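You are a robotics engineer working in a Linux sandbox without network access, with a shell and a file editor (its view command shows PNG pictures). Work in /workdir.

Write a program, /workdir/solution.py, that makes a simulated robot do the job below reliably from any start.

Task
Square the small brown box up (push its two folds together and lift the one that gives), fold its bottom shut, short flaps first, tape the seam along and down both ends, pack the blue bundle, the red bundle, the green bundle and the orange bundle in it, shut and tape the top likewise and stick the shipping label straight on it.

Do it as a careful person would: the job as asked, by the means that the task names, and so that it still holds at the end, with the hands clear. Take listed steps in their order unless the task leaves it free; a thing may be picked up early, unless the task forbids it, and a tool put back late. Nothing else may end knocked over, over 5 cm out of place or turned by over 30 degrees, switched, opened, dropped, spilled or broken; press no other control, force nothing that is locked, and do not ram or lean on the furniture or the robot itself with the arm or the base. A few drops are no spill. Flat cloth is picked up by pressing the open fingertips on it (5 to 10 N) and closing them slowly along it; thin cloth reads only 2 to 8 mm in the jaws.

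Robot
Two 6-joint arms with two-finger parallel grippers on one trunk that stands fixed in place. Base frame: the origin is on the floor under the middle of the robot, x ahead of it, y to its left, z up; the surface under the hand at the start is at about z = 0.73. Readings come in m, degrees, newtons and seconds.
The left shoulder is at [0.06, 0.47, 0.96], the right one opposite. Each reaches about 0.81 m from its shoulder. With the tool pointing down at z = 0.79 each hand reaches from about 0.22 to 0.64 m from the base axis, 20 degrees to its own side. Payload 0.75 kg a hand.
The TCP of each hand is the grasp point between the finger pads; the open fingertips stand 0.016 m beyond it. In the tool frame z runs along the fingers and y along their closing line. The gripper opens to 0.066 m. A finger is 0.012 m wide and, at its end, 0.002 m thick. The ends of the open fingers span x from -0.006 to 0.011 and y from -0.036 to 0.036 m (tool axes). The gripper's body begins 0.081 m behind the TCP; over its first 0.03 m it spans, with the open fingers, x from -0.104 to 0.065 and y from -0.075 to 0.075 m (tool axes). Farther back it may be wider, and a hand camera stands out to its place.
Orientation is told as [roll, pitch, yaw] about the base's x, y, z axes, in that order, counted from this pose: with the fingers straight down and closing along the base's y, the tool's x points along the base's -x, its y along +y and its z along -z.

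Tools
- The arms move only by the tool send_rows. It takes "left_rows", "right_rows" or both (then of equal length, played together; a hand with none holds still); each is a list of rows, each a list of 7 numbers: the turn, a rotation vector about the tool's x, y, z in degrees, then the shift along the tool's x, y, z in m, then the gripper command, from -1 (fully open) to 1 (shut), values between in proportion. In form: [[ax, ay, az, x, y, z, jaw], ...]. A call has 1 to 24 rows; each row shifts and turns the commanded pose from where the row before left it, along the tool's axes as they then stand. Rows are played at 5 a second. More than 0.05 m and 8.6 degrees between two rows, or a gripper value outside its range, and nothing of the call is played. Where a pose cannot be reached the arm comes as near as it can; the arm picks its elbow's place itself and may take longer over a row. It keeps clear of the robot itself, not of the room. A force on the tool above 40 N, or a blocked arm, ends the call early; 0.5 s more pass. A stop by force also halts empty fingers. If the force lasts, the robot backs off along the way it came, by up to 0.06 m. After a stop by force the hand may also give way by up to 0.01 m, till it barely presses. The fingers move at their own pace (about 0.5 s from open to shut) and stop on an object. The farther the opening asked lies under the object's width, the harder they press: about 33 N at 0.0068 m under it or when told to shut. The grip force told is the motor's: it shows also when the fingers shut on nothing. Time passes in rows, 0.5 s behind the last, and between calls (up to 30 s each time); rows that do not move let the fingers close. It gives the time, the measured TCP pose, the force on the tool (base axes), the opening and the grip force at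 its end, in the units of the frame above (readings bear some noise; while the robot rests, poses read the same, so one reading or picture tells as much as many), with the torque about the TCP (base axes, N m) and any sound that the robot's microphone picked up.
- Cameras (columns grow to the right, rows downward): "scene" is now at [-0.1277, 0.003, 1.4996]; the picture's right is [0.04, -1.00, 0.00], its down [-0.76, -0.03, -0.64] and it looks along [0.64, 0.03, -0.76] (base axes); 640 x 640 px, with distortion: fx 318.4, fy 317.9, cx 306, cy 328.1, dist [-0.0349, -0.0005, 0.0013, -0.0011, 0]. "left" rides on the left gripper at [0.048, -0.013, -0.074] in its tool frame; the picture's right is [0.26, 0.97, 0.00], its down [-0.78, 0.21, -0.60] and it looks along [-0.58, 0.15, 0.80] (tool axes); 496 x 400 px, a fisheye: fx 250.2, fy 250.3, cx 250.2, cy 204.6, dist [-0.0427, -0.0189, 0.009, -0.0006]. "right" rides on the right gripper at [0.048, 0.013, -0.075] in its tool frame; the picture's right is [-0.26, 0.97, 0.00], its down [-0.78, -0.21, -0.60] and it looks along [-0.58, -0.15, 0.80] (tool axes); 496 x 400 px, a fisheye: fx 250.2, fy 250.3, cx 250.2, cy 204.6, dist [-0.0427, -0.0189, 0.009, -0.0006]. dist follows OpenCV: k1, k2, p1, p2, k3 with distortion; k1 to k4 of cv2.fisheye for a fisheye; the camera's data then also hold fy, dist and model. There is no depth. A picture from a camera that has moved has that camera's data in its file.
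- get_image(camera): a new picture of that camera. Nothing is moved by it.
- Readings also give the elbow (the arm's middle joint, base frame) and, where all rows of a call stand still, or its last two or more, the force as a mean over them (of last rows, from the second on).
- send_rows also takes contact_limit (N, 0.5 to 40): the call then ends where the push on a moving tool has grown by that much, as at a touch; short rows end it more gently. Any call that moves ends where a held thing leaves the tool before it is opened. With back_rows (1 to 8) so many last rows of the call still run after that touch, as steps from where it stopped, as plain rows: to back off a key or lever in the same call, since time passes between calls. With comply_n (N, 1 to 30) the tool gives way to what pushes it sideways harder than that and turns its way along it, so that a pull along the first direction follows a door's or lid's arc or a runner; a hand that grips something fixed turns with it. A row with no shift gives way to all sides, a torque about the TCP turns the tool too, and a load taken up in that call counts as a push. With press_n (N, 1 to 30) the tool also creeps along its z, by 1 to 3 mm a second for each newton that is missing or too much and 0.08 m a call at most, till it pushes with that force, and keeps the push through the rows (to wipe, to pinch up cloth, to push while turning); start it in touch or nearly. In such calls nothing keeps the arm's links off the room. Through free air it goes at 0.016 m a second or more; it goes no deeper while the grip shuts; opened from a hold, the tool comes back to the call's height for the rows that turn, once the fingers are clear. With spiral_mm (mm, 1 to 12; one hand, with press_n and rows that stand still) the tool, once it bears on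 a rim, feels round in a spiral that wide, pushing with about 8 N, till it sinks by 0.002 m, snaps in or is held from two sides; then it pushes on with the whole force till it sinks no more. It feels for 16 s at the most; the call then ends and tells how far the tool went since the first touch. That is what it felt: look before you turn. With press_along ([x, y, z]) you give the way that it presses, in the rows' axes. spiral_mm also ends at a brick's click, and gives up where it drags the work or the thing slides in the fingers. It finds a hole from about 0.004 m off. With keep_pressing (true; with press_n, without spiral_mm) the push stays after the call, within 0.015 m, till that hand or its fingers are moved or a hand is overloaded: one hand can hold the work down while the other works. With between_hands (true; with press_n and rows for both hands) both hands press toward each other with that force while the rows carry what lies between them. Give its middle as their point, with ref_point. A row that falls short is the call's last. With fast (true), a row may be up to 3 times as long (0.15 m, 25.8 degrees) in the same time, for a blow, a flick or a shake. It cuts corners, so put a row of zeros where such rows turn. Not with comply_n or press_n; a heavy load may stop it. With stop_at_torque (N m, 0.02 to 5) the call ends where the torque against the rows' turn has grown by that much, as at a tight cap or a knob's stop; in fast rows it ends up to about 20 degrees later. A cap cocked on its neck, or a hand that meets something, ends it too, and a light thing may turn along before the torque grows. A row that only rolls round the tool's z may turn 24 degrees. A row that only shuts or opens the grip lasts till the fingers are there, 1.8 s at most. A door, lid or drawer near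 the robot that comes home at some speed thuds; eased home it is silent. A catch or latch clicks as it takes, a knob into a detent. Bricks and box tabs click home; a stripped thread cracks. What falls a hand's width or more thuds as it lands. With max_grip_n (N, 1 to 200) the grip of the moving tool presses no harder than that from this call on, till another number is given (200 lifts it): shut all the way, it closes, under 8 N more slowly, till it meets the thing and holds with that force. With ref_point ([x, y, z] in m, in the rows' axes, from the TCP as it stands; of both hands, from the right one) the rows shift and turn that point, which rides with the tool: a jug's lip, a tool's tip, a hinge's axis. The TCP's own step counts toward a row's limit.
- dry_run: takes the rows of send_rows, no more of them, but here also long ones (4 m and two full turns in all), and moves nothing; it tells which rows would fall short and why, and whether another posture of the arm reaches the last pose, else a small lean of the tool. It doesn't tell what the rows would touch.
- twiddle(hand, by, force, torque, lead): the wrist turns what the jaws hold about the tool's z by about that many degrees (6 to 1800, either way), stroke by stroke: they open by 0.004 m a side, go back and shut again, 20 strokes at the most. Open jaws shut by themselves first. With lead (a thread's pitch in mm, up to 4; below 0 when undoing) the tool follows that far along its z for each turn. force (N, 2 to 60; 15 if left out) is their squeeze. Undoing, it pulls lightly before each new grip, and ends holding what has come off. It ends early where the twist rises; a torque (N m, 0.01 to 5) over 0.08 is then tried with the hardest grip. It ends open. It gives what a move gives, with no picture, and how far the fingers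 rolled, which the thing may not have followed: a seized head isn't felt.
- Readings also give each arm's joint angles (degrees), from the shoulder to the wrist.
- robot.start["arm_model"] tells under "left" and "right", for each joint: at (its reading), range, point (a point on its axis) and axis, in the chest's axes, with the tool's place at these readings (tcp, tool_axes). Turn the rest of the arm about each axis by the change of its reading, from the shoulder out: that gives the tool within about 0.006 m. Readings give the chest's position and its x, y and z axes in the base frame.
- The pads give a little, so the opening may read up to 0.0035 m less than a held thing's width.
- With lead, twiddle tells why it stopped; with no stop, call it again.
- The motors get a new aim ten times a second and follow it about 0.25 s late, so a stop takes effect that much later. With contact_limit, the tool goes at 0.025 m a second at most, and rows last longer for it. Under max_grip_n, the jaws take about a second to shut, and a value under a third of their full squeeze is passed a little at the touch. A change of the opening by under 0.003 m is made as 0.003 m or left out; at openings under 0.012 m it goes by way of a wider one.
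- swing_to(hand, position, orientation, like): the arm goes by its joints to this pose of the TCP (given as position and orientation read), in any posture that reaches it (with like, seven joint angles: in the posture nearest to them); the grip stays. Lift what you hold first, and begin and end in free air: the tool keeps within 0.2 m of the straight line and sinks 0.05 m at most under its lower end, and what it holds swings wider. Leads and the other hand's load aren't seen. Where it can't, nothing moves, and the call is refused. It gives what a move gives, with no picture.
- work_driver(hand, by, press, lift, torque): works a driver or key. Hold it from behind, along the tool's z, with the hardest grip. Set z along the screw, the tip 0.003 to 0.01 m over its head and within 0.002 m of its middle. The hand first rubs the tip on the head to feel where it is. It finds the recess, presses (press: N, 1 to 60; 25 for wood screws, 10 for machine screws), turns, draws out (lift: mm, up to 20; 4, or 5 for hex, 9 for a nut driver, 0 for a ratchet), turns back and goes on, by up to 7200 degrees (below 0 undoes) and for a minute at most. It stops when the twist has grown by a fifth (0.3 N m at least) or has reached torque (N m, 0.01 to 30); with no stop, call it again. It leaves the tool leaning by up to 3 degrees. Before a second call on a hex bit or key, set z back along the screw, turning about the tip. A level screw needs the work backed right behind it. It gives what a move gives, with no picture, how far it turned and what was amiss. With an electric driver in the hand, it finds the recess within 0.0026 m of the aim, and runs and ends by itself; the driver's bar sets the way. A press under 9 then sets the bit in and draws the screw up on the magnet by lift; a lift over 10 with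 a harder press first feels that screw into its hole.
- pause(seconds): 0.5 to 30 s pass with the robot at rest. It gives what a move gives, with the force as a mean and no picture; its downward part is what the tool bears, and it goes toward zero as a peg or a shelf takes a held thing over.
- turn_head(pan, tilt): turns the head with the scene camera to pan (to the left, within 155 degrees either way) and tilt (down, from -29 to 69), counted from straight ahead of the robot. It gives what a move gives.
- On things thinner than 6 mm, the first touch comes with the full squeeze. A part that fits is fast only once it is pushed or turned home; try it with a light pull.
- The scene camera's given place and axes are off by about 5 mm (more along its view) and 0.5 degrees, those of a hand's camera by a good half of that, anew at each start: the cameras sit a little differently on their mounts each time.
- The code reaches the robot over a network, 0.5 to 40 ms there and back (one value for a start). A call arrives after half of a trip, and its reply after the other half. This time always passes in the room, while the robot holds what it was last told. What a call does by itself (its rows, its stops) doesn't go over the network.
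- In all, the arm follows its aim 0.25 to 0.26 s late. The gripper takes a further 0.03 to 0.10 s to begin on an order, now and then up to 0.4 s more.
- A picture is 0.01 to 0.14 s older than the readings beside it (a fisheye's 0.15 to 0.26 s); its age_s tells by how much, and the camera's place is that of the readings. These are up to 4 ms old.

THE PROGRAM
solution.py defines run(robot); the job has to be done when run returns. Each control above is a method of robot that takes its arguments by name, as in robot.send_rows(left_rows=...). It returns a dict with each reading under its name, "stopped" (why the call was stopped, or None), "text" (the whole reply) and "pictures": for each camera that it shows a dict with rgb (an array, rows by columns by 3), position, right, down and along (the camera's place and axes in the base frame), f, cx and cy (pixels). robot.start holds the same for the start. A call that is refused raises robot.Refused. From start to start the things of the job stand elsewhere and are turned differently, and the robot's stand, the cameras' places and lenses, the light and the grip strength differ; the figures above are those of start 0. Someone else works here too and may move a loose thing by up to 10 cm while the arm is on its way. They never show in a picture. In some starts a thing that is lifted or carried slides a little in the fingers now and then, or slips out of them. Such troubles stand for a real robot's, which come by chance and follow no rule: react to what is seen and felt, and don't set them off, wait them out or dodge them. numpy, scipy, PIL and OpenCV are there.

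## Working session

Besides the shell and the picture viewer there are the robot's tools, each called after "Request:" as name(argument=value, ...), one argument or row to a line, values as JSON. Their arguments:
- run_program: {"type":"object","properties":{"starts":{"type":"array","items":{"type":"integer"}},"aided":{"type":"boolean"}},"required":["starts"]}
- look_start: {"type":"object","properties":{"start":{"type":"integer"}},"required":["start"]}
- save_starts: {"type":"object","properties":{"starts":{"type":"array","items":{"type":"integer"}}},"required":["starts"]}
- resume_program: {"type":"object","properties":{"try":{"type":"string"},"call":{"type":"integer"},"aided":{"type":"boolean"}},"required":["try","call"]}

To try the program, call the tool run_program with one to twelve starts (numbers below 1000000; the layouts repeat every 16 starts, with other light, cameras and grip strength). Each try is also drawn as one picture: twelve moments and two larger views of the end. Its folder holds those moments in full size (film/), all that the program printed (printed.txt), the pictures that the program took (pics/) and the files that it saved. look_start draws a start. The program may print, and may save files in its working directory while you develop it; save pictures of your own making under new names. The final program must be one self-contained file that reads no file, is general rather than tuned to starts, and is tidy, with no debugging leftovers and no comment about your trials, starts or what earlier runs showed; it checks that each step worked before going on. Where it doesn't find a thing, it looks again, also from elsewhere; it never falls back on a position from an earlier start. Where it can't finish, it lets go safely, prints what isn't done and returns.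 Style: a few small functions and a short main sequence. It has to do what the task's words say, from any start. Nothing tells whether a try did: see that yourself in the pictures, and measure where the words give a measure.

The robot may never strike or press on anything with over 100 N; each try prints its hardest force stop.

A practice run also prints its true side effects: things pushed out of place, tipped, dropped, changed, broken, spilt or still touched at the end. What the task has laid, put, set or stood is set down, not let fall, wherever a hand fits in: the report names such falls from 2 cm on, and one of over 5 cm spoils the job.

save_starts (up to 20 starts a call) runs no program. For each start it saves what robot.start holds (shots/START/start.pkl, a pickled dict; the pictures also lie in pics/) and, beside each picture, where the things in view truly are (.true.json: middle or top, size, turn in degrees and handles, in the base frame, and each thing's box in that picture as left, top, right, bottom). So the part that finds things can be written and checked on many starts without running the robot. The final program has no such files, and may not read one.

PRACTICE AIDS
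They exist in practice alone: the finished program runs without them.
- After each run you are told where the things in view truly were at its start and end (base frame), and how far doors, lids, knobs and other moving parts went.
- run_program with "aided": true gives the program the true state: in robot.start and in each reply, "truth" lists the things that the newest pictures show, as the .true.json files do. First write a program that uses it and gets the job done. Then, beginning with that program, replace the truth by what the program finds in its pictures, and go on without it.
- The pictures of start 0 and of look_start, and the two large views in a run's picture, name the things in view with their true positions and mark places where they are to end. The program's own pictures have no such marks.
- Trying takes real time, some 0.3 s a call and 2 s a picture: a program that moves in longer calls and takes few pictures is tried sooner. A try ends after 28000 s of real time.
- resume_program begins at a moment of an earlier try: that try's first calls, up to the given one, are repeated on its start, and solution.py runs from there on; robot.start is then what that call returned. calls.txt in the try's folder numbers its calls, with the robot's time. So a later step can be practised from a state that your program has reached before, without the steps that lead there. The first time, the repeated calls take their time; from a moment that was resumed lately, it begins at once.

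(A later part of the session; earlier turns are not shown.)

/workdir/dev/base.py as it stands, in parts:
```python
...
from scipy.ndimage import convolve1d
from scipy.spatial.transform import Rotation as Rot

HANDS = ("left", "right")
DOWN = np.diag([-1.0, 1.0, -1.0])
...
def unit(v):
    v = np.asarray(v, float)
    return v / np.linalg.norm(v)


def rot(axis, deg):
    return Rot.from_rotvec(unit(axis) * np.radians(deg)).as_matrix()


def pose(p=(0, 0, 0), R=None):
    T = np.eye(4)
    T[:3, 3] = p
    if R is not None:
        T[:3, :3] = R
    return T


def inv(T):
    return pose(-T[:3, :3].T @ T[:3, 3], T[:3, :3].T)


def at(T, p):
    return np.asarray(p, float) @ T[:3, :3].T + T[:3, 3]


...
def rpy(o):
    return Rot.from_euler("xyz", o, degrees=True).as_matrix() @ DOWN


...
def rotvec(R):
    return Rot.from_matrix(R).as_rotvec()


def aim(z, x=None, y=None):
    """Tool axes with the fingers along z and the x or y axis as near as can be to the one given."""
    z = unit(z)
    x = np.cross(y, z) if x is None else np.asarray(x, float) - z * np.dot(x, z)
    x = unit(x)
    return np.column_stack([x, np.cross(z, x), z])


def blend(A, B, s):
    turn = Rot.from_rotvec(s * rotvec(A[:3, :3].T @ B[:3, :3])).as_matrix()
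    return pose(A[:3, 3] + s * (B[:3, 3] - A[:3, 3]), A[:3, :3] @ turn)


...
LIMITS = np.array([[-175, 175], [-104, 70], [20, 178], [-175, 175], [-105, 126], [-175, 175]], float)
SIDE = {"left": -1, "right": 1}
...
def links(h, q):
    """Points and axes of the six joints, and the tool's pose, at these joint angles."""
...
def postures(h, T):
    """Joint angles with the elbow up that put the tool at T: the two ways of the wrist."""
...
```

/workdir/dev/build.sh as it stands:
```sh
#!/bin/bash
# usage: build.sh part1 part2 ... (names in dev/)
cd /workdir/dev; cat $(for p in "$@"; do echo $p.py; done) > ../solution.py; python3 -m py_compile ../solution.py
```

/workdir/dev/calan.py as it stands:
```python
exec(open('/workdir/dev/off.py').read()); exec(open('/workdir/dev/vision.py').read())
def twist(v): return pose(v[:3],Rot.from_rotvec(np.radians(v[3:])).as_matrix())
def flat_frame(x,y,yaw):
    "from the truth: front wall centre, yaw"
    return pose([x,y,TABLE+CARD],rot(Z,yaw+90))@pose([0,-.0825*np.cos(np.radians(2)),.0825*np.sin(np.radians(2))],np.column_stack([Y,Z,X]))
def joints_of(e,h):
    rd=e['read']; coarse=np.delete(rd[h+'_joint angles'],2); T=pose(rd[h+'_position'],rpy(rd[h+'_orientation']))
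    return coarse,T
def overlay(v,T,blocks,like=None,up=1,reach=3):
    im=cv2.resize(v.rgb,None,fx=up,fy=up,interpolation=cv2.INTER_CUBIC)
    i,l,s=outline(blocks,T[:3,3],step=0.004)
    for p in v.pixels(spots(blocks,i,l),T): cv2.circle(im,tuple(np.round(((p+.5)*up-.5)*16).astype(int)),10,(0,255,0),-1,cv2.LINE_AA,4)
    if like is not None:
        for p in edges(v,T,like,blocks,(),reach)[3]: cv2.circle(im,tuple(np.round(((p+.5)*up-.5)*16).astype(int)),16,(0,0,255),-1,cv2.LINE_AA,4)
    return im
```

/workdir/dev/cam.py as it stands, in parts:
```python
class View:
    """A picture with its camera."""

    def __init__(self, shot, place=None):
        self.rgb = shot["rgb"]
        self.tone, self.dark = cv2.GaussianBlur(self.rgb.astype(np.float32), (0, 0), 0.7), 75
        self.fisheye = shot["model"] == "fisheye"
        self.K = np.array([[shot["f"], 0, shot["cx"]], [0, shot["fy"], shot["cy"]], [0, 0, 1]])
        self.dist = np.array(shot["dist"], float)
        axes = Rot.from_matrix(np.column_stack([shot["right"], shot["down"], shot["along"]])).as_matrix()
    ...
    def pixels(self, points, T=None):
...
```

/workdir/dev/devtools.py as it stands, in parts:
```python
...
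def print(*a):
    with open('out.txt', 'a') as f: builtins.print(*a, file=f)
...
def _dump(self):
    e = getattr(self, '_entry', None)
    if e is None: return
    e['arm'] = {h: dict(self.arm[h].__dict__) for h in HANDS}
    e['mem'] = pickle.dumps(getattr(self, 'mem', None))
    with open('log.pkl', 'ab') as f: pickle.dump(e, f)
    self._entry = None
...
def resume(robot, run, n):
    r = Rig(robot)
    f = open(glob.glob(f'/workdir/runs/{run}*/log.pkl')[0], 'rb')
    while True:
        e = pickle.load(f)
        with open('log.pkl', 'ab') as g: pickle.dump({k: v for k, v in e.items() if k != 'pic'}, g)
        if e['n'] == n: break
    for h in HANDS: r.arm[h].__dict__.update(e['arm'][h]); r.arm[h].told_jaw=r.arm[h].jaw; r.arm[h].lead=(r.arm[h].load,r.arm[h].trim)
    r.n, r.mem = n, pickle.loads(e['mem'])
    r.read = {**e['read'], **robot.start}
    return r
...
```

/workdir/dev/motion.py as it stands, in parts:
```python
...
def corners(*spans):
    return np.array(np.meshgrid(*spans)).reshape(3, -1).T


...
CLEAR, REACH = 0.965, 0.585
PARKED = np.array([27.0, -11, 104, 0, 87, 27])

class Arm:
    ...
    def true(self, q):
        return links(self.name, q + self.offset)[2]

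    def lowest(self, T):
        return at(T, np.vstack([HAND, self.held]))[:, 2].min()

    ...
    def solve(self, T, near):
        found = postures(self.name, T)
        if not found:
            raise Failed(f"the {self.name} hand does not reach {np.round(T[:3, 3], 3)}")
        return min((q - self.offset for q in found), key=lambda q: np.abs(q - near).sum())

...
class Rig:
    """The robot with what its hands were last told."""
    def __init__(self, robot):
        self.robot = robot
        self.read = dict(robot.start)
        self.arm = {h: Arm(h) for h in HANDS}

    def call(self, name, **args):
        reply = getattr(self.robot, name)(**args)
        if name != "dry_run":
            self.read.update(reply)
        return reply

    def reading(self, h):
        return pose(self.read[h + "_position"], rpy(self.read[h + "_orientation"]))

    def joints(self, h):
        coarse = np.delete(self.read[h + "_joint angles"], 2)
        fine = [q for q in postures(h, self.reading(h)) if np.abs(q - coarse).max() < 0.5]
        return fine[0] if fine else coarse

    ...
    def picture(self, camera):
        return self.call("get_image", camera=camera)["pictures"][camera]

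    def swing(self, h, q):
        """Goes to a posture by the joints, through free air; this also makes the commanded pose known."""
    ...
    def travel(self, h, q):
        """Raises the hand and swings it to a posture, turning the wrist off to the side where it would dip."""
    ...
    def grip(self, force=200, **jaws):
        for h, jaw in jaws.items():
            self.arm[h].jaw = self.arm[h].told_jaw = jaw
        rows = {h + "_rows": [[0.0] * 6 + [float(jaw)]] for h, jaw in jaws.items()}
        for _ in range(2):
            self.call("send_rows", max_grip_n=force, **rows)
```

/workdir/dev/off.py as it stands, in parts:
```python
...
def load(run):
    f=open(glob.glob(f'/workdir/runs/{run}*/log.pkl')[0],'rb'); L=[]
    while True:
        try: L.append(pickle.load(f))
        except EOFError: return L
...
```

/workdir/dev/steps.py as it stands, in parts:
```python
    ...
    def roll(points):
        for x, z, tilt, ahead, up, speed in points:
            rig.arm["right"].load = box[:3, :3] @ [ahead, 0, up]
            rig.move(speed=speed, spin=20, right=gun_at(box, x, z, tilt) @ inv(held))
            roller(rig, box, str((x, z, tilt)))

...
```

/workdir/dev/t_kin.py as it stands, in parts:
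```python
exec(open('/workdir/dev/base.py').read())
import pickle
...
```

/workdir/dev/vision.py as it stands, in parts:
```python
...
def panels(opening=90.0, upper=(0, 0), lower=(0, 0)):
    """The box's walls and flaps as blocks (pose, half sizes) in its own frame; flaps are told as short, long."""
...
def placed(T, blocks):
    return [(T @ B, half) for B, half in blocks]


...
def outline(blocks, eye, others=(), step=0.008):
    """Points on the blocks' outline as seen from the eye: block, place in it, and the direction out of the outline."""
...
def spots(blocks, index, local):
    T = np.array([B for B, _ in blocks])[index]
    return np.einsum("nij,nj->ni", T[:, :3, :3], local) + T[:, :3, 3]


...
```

```bash
cd /workdir; mkdir -p dev/old; cp dev/*.py dev/old/; python3 - <<'E'
s=open('dev/base.py').read()
s=s.replace('''    return Rot.from_rotvec(unit(axis) * np.radians(deg)).as_matrix()''','''    return turned(unit(axis) * np.radians(deg))''')
s=s.replace('''def rot(axis, deg):''','''def turned(vector):
    return cv2.Rodrigues(np.asarray(vector, float))[0]


def rot(axis, deg):''')
s=s.replace('''    turn = Rot.from_rotvec(s * rotvec(A[:3, :3].T @ B[:3, :3])).as_matrix()''','''    turn = turned(s * rotvec(A[:3, :3].T @ B[:3, :3]))''')
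s=s.replace('''    return Rot.from_matrix(R).as_rotvec()''','''    return cv2.Rodrigues(R)[0].ravel()''')
open('dev/base.py','w').write(s)
E
cat > /tmp/des.py <<'E'
exec(open('/workdir/dev/calan.py').read())
import timeit
print(timeit.timeit(lambda: links('left',np.ones(6)),number=1000),timeit.timeit(lambda: postures('right',pose([.4,-.2,.9],DOWN)),number=1000))
d=pickle.load(open('/workdir/shots/10/start.pkl','rb'))
rng=np.random.default_rng(0)
V={};M={};MASK={}
for h in HANDS:
    V[h]=View(d['pictures'][h]); M[h]=inv(pose(d[h+'_position'],rpy(d[h+'_orientation'])))@V[h].T
    m=np.mean([pickle.load(open(f'/workdir/shots/{s}/start.pkl','rb'))['pictures'][h]['rgb'].max(2)>75 for s in range(32)],0)
    MASK[h]=cv2.erode((m>.3).astype(np.uint8),np.ones((15,15)))
blocks=placed(flat_frame(.446,.04,-90),panels(2))
sp=np.r_[.4,.4,.4,3,3,3,.003,.003,.003,.3,.3,.3,.5]
def jac(h,q):
    def cam(p): return links(h,q+p[:6])[2]@M[h]@twist(p[6:12])
    T=cam(np.zeros(13)); i,l,s=outline(blocks,T[:3,3],step=.02); P=spots(blocks,i,l); px=V[h].pixels(P,T)
    ok=(px>10).all(1)&(px<[486,390]).all(1); ok[ok]=MASK[h][px[ok,1].astype(int),px[ok,0].astype(int)]>0
    P,px,s=P[ok],px[ok],s[ok]
    if len(P)<30: return None
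    n=V[h].pixels(P+.001*s,T)-px; n/=np.linalg.norm(n,axis=1,keepdims=True)
    J=[((V[h].pixels(P,cam(e*.01))-px)*n).sum(1)/.01+e[12] for e in np.diag(sp)]
    c=np.array([.446,-.04,.73])
    for e in np.diag([.01,.01,2]): J.append(((V[h].pixels(c+(P-c)@rot(Z,e[2]*.01).T+[e[0]*.01,e[1]*.01,0],T)-px)*n).sum(1)/.01)
    J=np.array(J).T; F=np.zeros((len(J),29)); k=13*(h=='right'); F[:,k:k+13]=J[:,:13]; F[:,26:]=J[:,13:]
    return F.T@F/1.5**2,len(P)
C=[]; arm=Arm('right')
while len(C)<500:
    p=rng.uniform([.24,-.36,1.0],[.52,-.04,1.12]); z=unit(np.array([.44,0,.73])-p+rng.normal(0,.07,3))
    T=pose(p,rot(z,rng.uniform(-110,110))@aim(z,x=-X))
    if arm.lowest(T)<.98: continue
    for q in postures('right',T):
        q=np.round(q)
        if np.minimum(q-LIMITS[:,0],LIMITS[:,1]-q).min()<10 or q[4]<15 or q[2]<50: continue
        j=[jac(h,q) for h in HANDS]
        if all(j): C.append((q,j[0][0]+j[1][0],j[0][1],j[1][1]))
W=[]
for h in HANDS:
    for _ in range(60):
        z=unit(-Z+rng.normal(0,.45,3)); T=pose(rng.uniform([.3,-.4,.75],[.55,0,.95])*[1,SIDE[h],1],rot(z,rng.uniform(-180,180))@aim(z,x=-X))
        for q in postures(h,T)[:1]:
            G=np.zeros((3,29)); k=13*(h=='right')
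            for i in range(6): G[:,k+i]=(links(h,q+np.eye(6)[i]*sp[i]*.01)[2]-T)[:3,3]/.01
            G[0,26]=G[1,27]=-.01; G[:,28]=-np.cross(Z,T[:3,3]-[.446,-.04,.73])*np.radians(2); W.append(G)
W=np.concatenate(W); W=W.T@W/len(W)*3
cost=lambda H: np.sqrt(np.trace(np.linalg.solve(H,W)))*1000
for n in (3,4,5,6):
    S=list(rng.integers(0,len(C),n))
    for it in range(3):
        for k in range(n):
            H=np.eye(29)+sum(C[i][1] for j,i in enumerate(S) if j!=k); S[k]=int(np.argmin([cost(H+c[1]) for c in C]))
    print(n,round(cost(np.eye(29)+sum(C[i][1] for i in S)),2))
    if n in(4,5):
        for i in S: print('   ',C[i][0].astype(int).tolist(),C[i][2:],np.round(links('right',C[i][0])[2][:3,3],2))
E
python3 /tmp/des.py
```

```text
0.07953742700192379 0.044853981999040116
3 2.25
4 1.53
    [-4, -29, 142, 64, 60, 48] (75, 63) [ 0.32 -0.33  1.03]
    [8, 31, 57, 30, 107, -42] (56, 55) [ 0.5  -0.31  1.03]
    [76, 22, 70, -24, 94, 33] (48, 56) [ 0.25 -0.06  1.02]
    [54, 11, 88, 0, 49, -30] (42, 33) [ 0.36 -0.05  1.03]
5 1.34
    [66, 17, 71, -12, 94, 3] (48, 54) [ 0.28 -0.09  1.04]
    [-3, -46, 146, 47, 62, -45] (64, 59) [ 0.26 -0.35  1.02]
    [27, 18, 84, 38, 63, 98] (86, 47) [ 0.46 -0.14  1.01]
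    [65, -16, 123, -17, 29, 27] (51, 39) [ 0.26 -0.12  1.04]
    [8, 31, 57, 30, 107, -42] (56, 55) [ 0.5  -0.31  1.03]
6 1.17
```

```bash
cd /workdir; cat > dev/vision.py <<'E'


def ramp(value, low, high):
    return np.clip((value - low) / (high - low), 0, 1)


def warm(r, g, b):
    hue = (g - b) / np.maximum(r - b, 1)
    return (r - b) / r * ramp(hue, 0.15, 0.3) * ramp(hue, 0.98, 0.85) * ramp(r, 35, 60)


LIKENESS = {
    "card": lambda r, g, b: ramp(warm(r, g, b), 0.1, 0.55),
    "orange": lambda r, g, b: ramp(warm(r, g, b), 0.3, 0.75),
    "red": lambda r, g, b: ramp((r - 2 * g + b) / (r + 20), 0.05, 0.45) * (r > b),
    "green": lambda r, g, b: ramp((g - r) / (g + 20), -0.03, 0.2) * (g > b),
    "blue": lambda r, g, b: ramp((b - r) / (b + 20), 0.0, 0.35),
    "white": lambda r, g, b: ramp(cv2.morphologyEx(g, cv2.MORPH_CLOSE, np.ones((5, 5))), 90, 255),
}


class View:
    """A picture with its camera."""

    def __init__(self, name, shot):
        self.name, self.fisheye, self.dist = name, shot["model"] == "fisheye", np.array(shot["dist"], float)
        self.tone, self.maps = cv2.GaussianBlur(shot["rgb"].astype(np.float32), (0, 0), 0.7), {}
        self.focus, self.centre = np.array([shot["f"], shot["fy"]]), np.array([shot["cx"], shot["cy"]])
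        self.T = pose(shot["position"], aim(shot["along"], x=shot["right"]))

    def like(self, colour):
        if colour not in self.maps:
            self.maps[colour] = LIKENESS[colour](*cv2.split(self.tone + 1)).astype(np.float32)
        return self.maps[colour]

    def pixels(self, points, T=None):
        c, k = at(inv(self.T if T is None else T), points), self.dist
        x, y, off = c[..., 0], c[..., 1], np.hypot(c[..., 0], c[..., 1]) + 1e-12
        if self.fisheye:
            t = np.minimum(np.arctan2(off, c[..., 2]), 1.45)
            s = t * np.polyval([*k[3::-1], 1], t * t) / off
            return np.stack([x * s, y * s], -1) * self.focus + self.centre
        u, v = np.array([x, y]) / np.maximum(c[..., 2], 0.5 * off)
        r = u * u + v * v
        s = np.polyval([k[4], k[1], k[0], 1], r) + 2 * (k[2] * v + k[3] * u)
        return np.stack([u * s + k[3] * r, v * s + k[2] * r], -1) * self.focus + self.centre

    def sample(self, image, points):
        return sample(image, self.pixels(points))


def sample(image, pixels):
    """The image's values at these places; naught outside of it."""
    flat = pixels.reshape(-1, 2).astype(np.float32)
    grid = np.vstack([flat, np.zeros((-len(flat) % 512, 2), np.float32)]).reshape(-1, 512, 2)
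    out = cv2.remap(image, grid, None, cv2.INTER_LINEAR).reshape((-1,) + image.shape[2:])
    return out[:len(flat)].reshape(pixels.shape[:-1] + image.shape[2:])


def placed(T, blocks):
    """Shapes are lists of blocks, each a pose and three half sizes."""
    return [(T @ B, half) for B, half in blocks]


def depths(blocks, eye, rays):
    """How far each ray goes till it meets a block."""
    nearest = np.full(len(rays), np.inf)
    for B, half in blocks:
        o, d = at(inv(B), eye), rays @ B[:3, :3] + 1e-12
        middle, reach = (-o / d).T, np.abs(half / d).T
        enter, leave = (middle - reach).max(axis=0), (middle + reach).min(axis=0)
        nearest = np.where((enter < leave) & (enter > 0), np.minimum(nearest, enter), nearest)
    return nearest


def spots(blocks, index, local):
    T = np.array([B for B, _ in blocks])[index]
    return np.einsum("nij,nj->ni", T[:, :3, :3], local) + T[:, :3, 3]


def ribs(blocks, step):
    """Points along the blocks' edges: the block, the place in it, and the edge's direction."""
    index, local, run = [], [], []
    for i, (B, half) in enumerate(blocks):
        for axis in range(3):
            count = int(2 * half[axis] / step + 0.5)
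            if count:
                local.append(np.roll(corners((np.arange(count) + 0.5) * 2 / count - 1, (-1, 1), (-1, 1)), axis, axis=1) * half)
                index += [i] * 4 * count
                run += [B[:3, axis]] * 4 * count
    return np.array(index), np.vstack(local), np.array(run)


def outline(blocks, eye, others=(), step=0.01):
    """The points of the blocks' outline as seen from the eye, each with the direction out of it."""
    index, local, run = ribs(blocks, step)
    rays = spots(blocks, index, local) - eye
    far = np.linalg.norm(rays, axis=1)
    rays, side = rays / far[:, None], np.cross(run, rays)
    side /= np.linalg.norm(side, axis=1, keepdims=True) + 1e-9
    a, b = (depths(blocks, eye, rays + k * side) for k in (3e-4, -3e-4))
    side *= np.where(np.isinf(a), 1, -1)[:, None]
    keep = (np.isinf(a) != np.isinf(b)) & (np.abs(np.minimum(a, b) - far) < 0.01)
    index, local, side, rays, far = (v[keep] for v in (index, local, side, rays, far))
    keep = np.isinf(depths(blocks, eye, rays + 0.015 * side)) & (depths(others, eye, rays + 0.01 * side) > far)
    return index[keep], local[keep], side[keep]


def edges(view, T, colour, blocks, others, reach):
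    """Where, within reach (pixels) of the blocks' outline, the picture steps from the thing's colour to another."""
    index, local, side = outline(blocks, T[:3, 3], others)
    if not len(index):
        return (index, local, local[:, :2], local[:, :2]), 0
    points = spots(blocks, index, local)
    px = view.pixels(points, T)
    normal = view.pixels(points + 0.001 * side, T) - px
    normal /= np.linalg.norm(normal, axis=1, keepdims=True) + 1e-9
    offsets = np.arange(-reach - 5, reach + 5.1, 0.5)
    line = px[:, None] + offsets[:, None] * normal[:, None]
    like, tone = sample(view.like(colour), line), sample(view.tone, line)
    step = convolve1d(like, np.r_[-np.ones(8), 0, np.ones(8)] / 8, axis=1)
    change = np.linalg.norm(np.gradient(tone, axis=1), axis=2)
    score = np.maximum(step, 0) * change * np.exp(-(offsets / reach) ** 2)
    rows, k = np.arange(len(px)), score[:, 10:-10].argmax(axis=1) + 10
    around = k[:, None] + np.arange(-4, 5)
    weights = change[rows[:, None], around] ** 2 + 1e-9
    target = px + normal * ((offsets[around] * weights).sum(axis=1) / weights.sum(axis=1))[:, None]
    inner, outer = tone[rows, k - 7].max(axis=1), tone[rows, k + 7].max(axis=1)
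    shown = (inner > 45) & (outer > (10 if colour == "white" else 0.6 * inner))
    keep = shown & (step[rows, k] > 0.15)
    return (index[keep], local[keep], normal[keep], target[keep]), shown.sum()


def fit(model, guess, spread, views, colour, reaches, others=(), cameras=None):
    """Adjusts a model's numbers till its outline lies on the pictures' edges; also tells what share of it does."""
    names = sorted({view.name for view in views})
    count, cameras = len(guess), cameras or (lambda p: [view.T for view in views])
    guess, spread = np.r_[guess, [0.4] * len(names)], np.r_[spread, [0.5] * len(names)]
    p = guess

    def misses(p):
        blocks, bleed = model(p[:count]), dict(zip(names, p[count:]))
        return np.concatenate([((view.pixels(spots(blocks, index, local), T) - target) * normal).sum(axis=1) - bleed[view.name]
                               for view, T, (index, local, normal, target) in zip(views, cameras(p[:count]), found)])
    for reach in reaches:
        blocks = model(p[:count])
        found, shown = zip(*(edges(view, T, colour, blocks, others, reach) for view, T in zip(views, cameras(p[:count]))))
        r = misses(p)
        J = np.column_stack([(misses(p + 0.01 * d) - r) / 0.01 for d in np.diag(spread)])
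        for _ in range(3):
            w = 1 / (1 + (4 * r / reach) ** 2) / (0.5 * reach) ** 2
            p = p - spread * np.linalg.solve(J.T @ (w[:, None] * J) + np.eye(len(p)), J.T @ (w * r) + (p - guess) / spread)
            r = misses(p)
    return p[:count], np.sum(np.abs(r) < 1.5) / max(sum(shown), 25)


def slid(T, x, y, turn):
    """T, shifted on the table and turned about the upright through it."""
    return pose(T[:3, 3] + [x, y, 0], rot(Z, turn) @ T[:3, :3])


def search(view, colour, blocks, T, reach, turn, step):
    """Where near T, on a grid, the blocks' outline parts their colour from the rest best."""
    ticks = np.arange(-int(reach / step), int(reach / step) + 1) * step
    shifts, like, best = corners(ticks, ticks, 0), cv2.blur(view.like(colour), (3, 3)), (-np.inf, T)
    for angle in np.arange(-turn, turn + 1, 6):
        shape = placed(slid(T, 0, 0, angle), blocks)
        index, local, side = outline(shape, view.T[:3, 3], step=2.5 * step)
        points = spots(shape, index, local) + shifts[:, None]
        score = (view.sample(like, points - step * side) - view.sample(like, points + step * side)).mean(axis=1)
        if score.max() > best[0]:
            best = score.max(), slid(T, *shifts[score.argmax(), :2], angle)
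    return best[1]


def place_of(views, colour, blocks, T, reach, turn, step):
    """The pose of a thing that rests on the table near T, and how well it fits."""
    T = search(views[0], colour, blocks, T, reach, turn, step)
    p, share = fit(lambda p: placed(slid(T, *p), blocks), [0, 0, 0], [0.02, 0.02, 8], views, colour, (8, 5, 3, 2))
    return slid(T, *p), share
E
cat > dev/find.py <<'E'


TABLE, CARD, FLAP = 0.73, 0.0035, 0.082
HALF = np.array([0.11, 0.0825, 0.061])
SHORT, LONG = 0, 1
LID = HALF[2] + CARD / 2
BUNDLE = np.array([0.147, 0.037, 0.1])
COLOURS = ("blue", "red", "green", "orange")
LABEL = [(pose(), np.array([0.057, 0.038, 0.0003]))]
FEEDER = [(pose([0.028, 0, -0.0375]), np.array([0.061, 0.06, 0.0375]))] + LABEL
HANDLE = [(pose([-0.09, -0.017, 0]), np.array([0.063, 0.011, 0.016]))]
HUB = [(pose([0.04, 0.01, 0.025], rot(Z, a)), np.array([0.037, 0.0066, 0.001])) for a in range(0, 180, 20)]
GUN = HANDLE + [(pose([0.04, 0.01, 0]), np.array([0.052, 0.052, 0.029])), (pose([0.075, -0.035, 0]), np.array([0.079, 0.028, 0.029]))]
SURVEY = np.array([[-4, -29, 142, 64, 60, 48], [54, 11, 88, 0, 49, -30], [76, 22, 70, -24, 94, 33], [8, 31, 57, 30, 107, -42], PARKED], float)


def panels(opening=90.0, upper=(0, 0), lower=(0, 0)):
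    """The box's walls and flaps as blocks in its own frame; the flaps' angles are told as short, long."""
    d = rot(Z, 180 - opening) @ X
    blocks = []
    for kind, run, centre in ((SHORT, d, HALF[0] * X), (LONG, -X, HALF[1] * d)):
        for side in (1, -1):
            n, half, height = side * np.array([run[1], -run[0], 0]), HALF[1 - kind], (0.057, 0.061)[kind]
            middle, R = side * centre + n * CARD / 2, np.column_stack([-side * run, -n, -Z]) * [1, -1, -1]
            blocks.append((pose(middle, R), np.array([half, CARD / 2, height])))
            for end, flaps in ((1, upper), (-1, lower)):
                F = R @ rot(X, end * flaps[kind])
                blocks.append((pose(middle + end * (height * Z + FLAP / 2 * F[:, 2]), F), np.array([half - 0.002, CARD / 2, FLAP / 2])))
    return blocks


def lying(x, y, turn, opening=90.0):
    """The box on a long wall, its near end the upper one in its own frame; x and y are of that wall's middle."""
    a = np.radians(opening)
    return pose([x, y, TABLE + CARD], rot(Z, turn)) @ pose(HALF[1] * np.array([0, -np.cos(a), np.sin(a)]), np.column_stack([Y, Z, X]))


def look(rig, *cameras):
    rig.call("pause", seconds=0.5)
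    views = [View(name, rig.call("get_image", camera=name)["pictures"][name]) for name in cameras]
    for view in views:
        if view.name in HANDS:
            view.q = rig.joints(view.name)
            view.T = rig.pose(view.name) @ rig.mount.setdefault(view.name, inv(rig.reading(view.name)) @ view.T)
        else:
            view.T = rig.mount.setdefault(view.name, view.T)
    return views


def twist(v):
    return pose(v[:3], turned(np.radians(v[3:])))


def flat_box(views, near=None):
    """The pose of the wall that the flat box lies on."""
    blocks = placed(inv(pose(TABLE * Z)) @ lying(0, 0, 0, 2), panels(2))
    T, share = place_of(views, "card", blocks, *((pose([0.43, 0.03, TABLE]), 0.2, 42) if near is None else (near, 0.12, 24)), 0.012)
    return T, share


def calibrate(rig, views, flat):
    """Finds the joints' offsets and the cameras' places from pictures of the flat box, and corrects the views."""
    blocks = placed(inv(pose(TABLE * Z)) @ lying(0, 0, 0, 2), panels(2))

    def settings(p):
        return {"scene": (None, rig.mount["scene"] @ twist(p[3:9])), "left": (p[9:15], rig.mount["left"] @ twist(p[15:21])),
                "right": (p[21:27], rig.mount["right"] @ twist(p[27:33]))}

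    def cameras(p):
        now = settings(p)
        return [links(v.name, v.q + now[v.name][0])[2] @ now[v.name][1] if v.name in HANDS else now[v.name][1] for v in views]
    spread = [0.02, 0.02, 4] + [0.004, 0.004, 0.007, 0.5, 0.5, 0.5] + 2 * [0.4, 0.4, 0.4, 3, 3, 3, 0.003, 0.003, 0.003, 0.3, 0.3, 0.3]
    p, share = fit(lambda p: placed(slid(flat, *p[:3]), blocks), np.zeros(33), spread, views, "card", (30, 20, 10, 5, 3, 2), cameras=cameras)
    if share > 0.6:
        for view, T in zip(views, cameras(p)):
            view.T = T
        for name, (offset, mount) in settings(p).items():
            rig.mount[name] = mount
            if name in HANDS:
                rig.arm[name].correct(offset)
    return slid(flat, *p[:3]), share


def plan(z, cell):
    """A level grid over the table's left half."""
    x, y = np.meshgrid(np.arange(0.15, 0.85, cell), np.arange(-0.1, 0.7, cell), indexing="ij")
    return np.dstack([x, y, np.full(x.shape, z)])


def table_corner(view):
    """The x of the table's near edge and the y of its left edge."""
    grid = plan(TABLE, 0.004)
    grey = view.sample(view.tone[..., 1], grid)
    top = grey > 0.72 * np.percentile(grey[20:, :120], 70)
    near = grid[np.argmax(top[:, 40:125], axis=0), 0, 0]
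    left = grid[0, -1 - np.argmax(top[45:160, ::-1], axis=1), 1]
    return np.median(near), np.median(left)


def wires(view, grid):
    """How much of the bindings' fine dark pattern shows on a level grid, and where the view tells at all."""
    grey = view.sample(view.tone.min(axis=2), grid)
    paper = cv2.morphologyEx(grey, cv2.MORPH_CLOSE, np.ones((7, 7)))
    seen = view.sample(cv2.erode(cv2.dilate(view.tone.max(axis=2), np.ones((9, 9))), np.ones((13, 13))), grid) > 80
    return np.minimum((paper - grey) / (paper + 20) / 0.12, 1) * (paper > 90) * seen, seen


def cover(T, eye):
    """The face of a bundle that is turned to the eye."""
    return [(T @ pose([0, np.sign(at(inv(T), eye)[1]) * BUNDLE[1] / 2, 0]), BUNDLE / 2 * [1, 0.01, 1])]


def colouring(views, T):
    """How much of each of the colours a bundle at T shows."""
    total = np.zeros(len(COLOURS) + 1)
    for view in views:
        (face, half), = cover(T, view.T[:3, 3])
        points = at(face, corners(np.linspace(-0.8, 0.8, 9), 0, (0, 0.3, 0.6)) * half)
        facing = max(abs(unit(at(inv(face), view.T[:3, 3]))[1]) - 0.1, 0) * np.mean(view.sample(view.tone, points).max(axis=1) > 60)
        total += facing * np.array([view.sample(view.like(c), points).mean() for c in COLOURS] + [1])
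    return total[:-1] / (total[-1] + 0.05)


def find_bundles(views, colours):
    """The poses of those of these bundles that are seen standing on the table."""
    cell, grid = 0.002, plan(TABLE + BUNDLE[2], 0.002)
    maps = np.array([wires(view, grid) * np.array(1 if view.fisheye else 0.5) for view in views], np.float32).sum(axis=0)
    pattern, turns = maps[0] / (maps[1] + 0.1), np.arange(0, 180, 3)
    patch = corners(*[np.arange(-45, 46) * cell] * 2, 0)

    def template(turn):
        beyond = (np.abs(patch @ rot(Z, turn)) - BUNDLE / 2)[:, :2].max(axis=1).reshape(91, 91).T
        inside, rim = ramp(beyond, 0.001, -0.001), ramp(np.abs(beyond - 0.005), 0.006, 0.004)
        return inside / inside.sum() - 0.7 * rim / rim.sum()
    scores = np.array([cv2.filter2D(pattern, -1, template(turn), borderType=cv2.BORDER_CONSTANT) for turn in turns])
    best, tops = scores.max(axis=0), []
    while len(tops) < 7 and best.max() > 0.1:
        i, j = np.unravel_index(best.argmax(), best.shape)
        tops.append((pose(grid[i, j] - BUNDLE[2] / 2 * Z, rot(Z, turns[scores[:, i, j].argmax()])), best[i, j]))
        best[(np.abs(at(inv(tops[-1][0]), grid)[..., :2]) < [0.09, 0.036]).all(axis=2)] = 0
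    if not tops:
        return {}
    match = np.array([score * colouring(views, T)[[COLOURS.index(c) for c in colours]] for T, score in tops])
    return {colours[j]: tops[i][0] for i, j in zip(*linear_sum_assignment(-match)) if match[i, j] > 0.03}


def find_label(views, near=None):
    """The label on its feeder; its x points from the free end to the other."""
    return place_of(views, "white", LABEL, *((pose([0.48, -0.32, 0.805]), 0.2, 42) if near is None else (near, 0.12, 24)), 0.008)


def find_gun(views, near=None):
    return place_of(views, "red", HANDLE + HUB, *((pose([0.46, -0.45, 0.759]), 0.2, 60) if near is None else (near, 0.12, 30)), 0.008)
E
python3 - <<'E'
s=open('/workdir/dev/base.py').read()
s=s.replace("from scipy.spatial","from scipy.optimize import linear_sum_assignment\nfrom scipy.spatial")
open('/workdir/dev/base.py','w').write(s)
s=open('/workdir/dev/motion.py').read()
s=s.replace("PARKED = np.array([27.0, -11, 104, 0, 87, 27])","PARKED = np.array([0.0, -11, 104, 0, 87, 0])")
s=s.replace("    def lowest(self","    def correct(self, offset):\n        self.offset = offset\n        self.goal = self.true(self.q)\n\n    def lowest(self")
s=s.replace("        self.arm = {h: Arm(h) for h in HANDS}\n","        self.arm, self.mount = {h: Arm(h) for h in HANDS}, {}\n")
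open('/workdir/dev/motion.py','w').write(s)
s=open('/workdir/dev/devtools.py').read()
s=s.replace("    e['mem'] = pickle","    e['mount'] = dict(self.mount)\n    e['mem'] = pickle").replace("    r.n, r.mem = n,","    r.mount = e.get('mount',{})\n    r.n, r.mem = n,")
open('/workdir/dev/devtools.py','w').write(s)
E
cat > dev/e38.py <<'E'
def run(robot):
    r=Rig(robot)
    for h in HANDS: r.swing(h,PARKED)
    r.grip(left=-1,right=-1); r.call('turn_head',pan=0,tilt=52)
    views=look(r,'scene')
    for h in HANDS:
        for q in SURVEY: r.travel(h,q); views+=look(r,h)
    views+=look(r,'scene')
E
dev/build.sh base motion vision find devtools e38 && python3 dev/fake.py 3
```

```text
dry ok: calls 41 time 35
```

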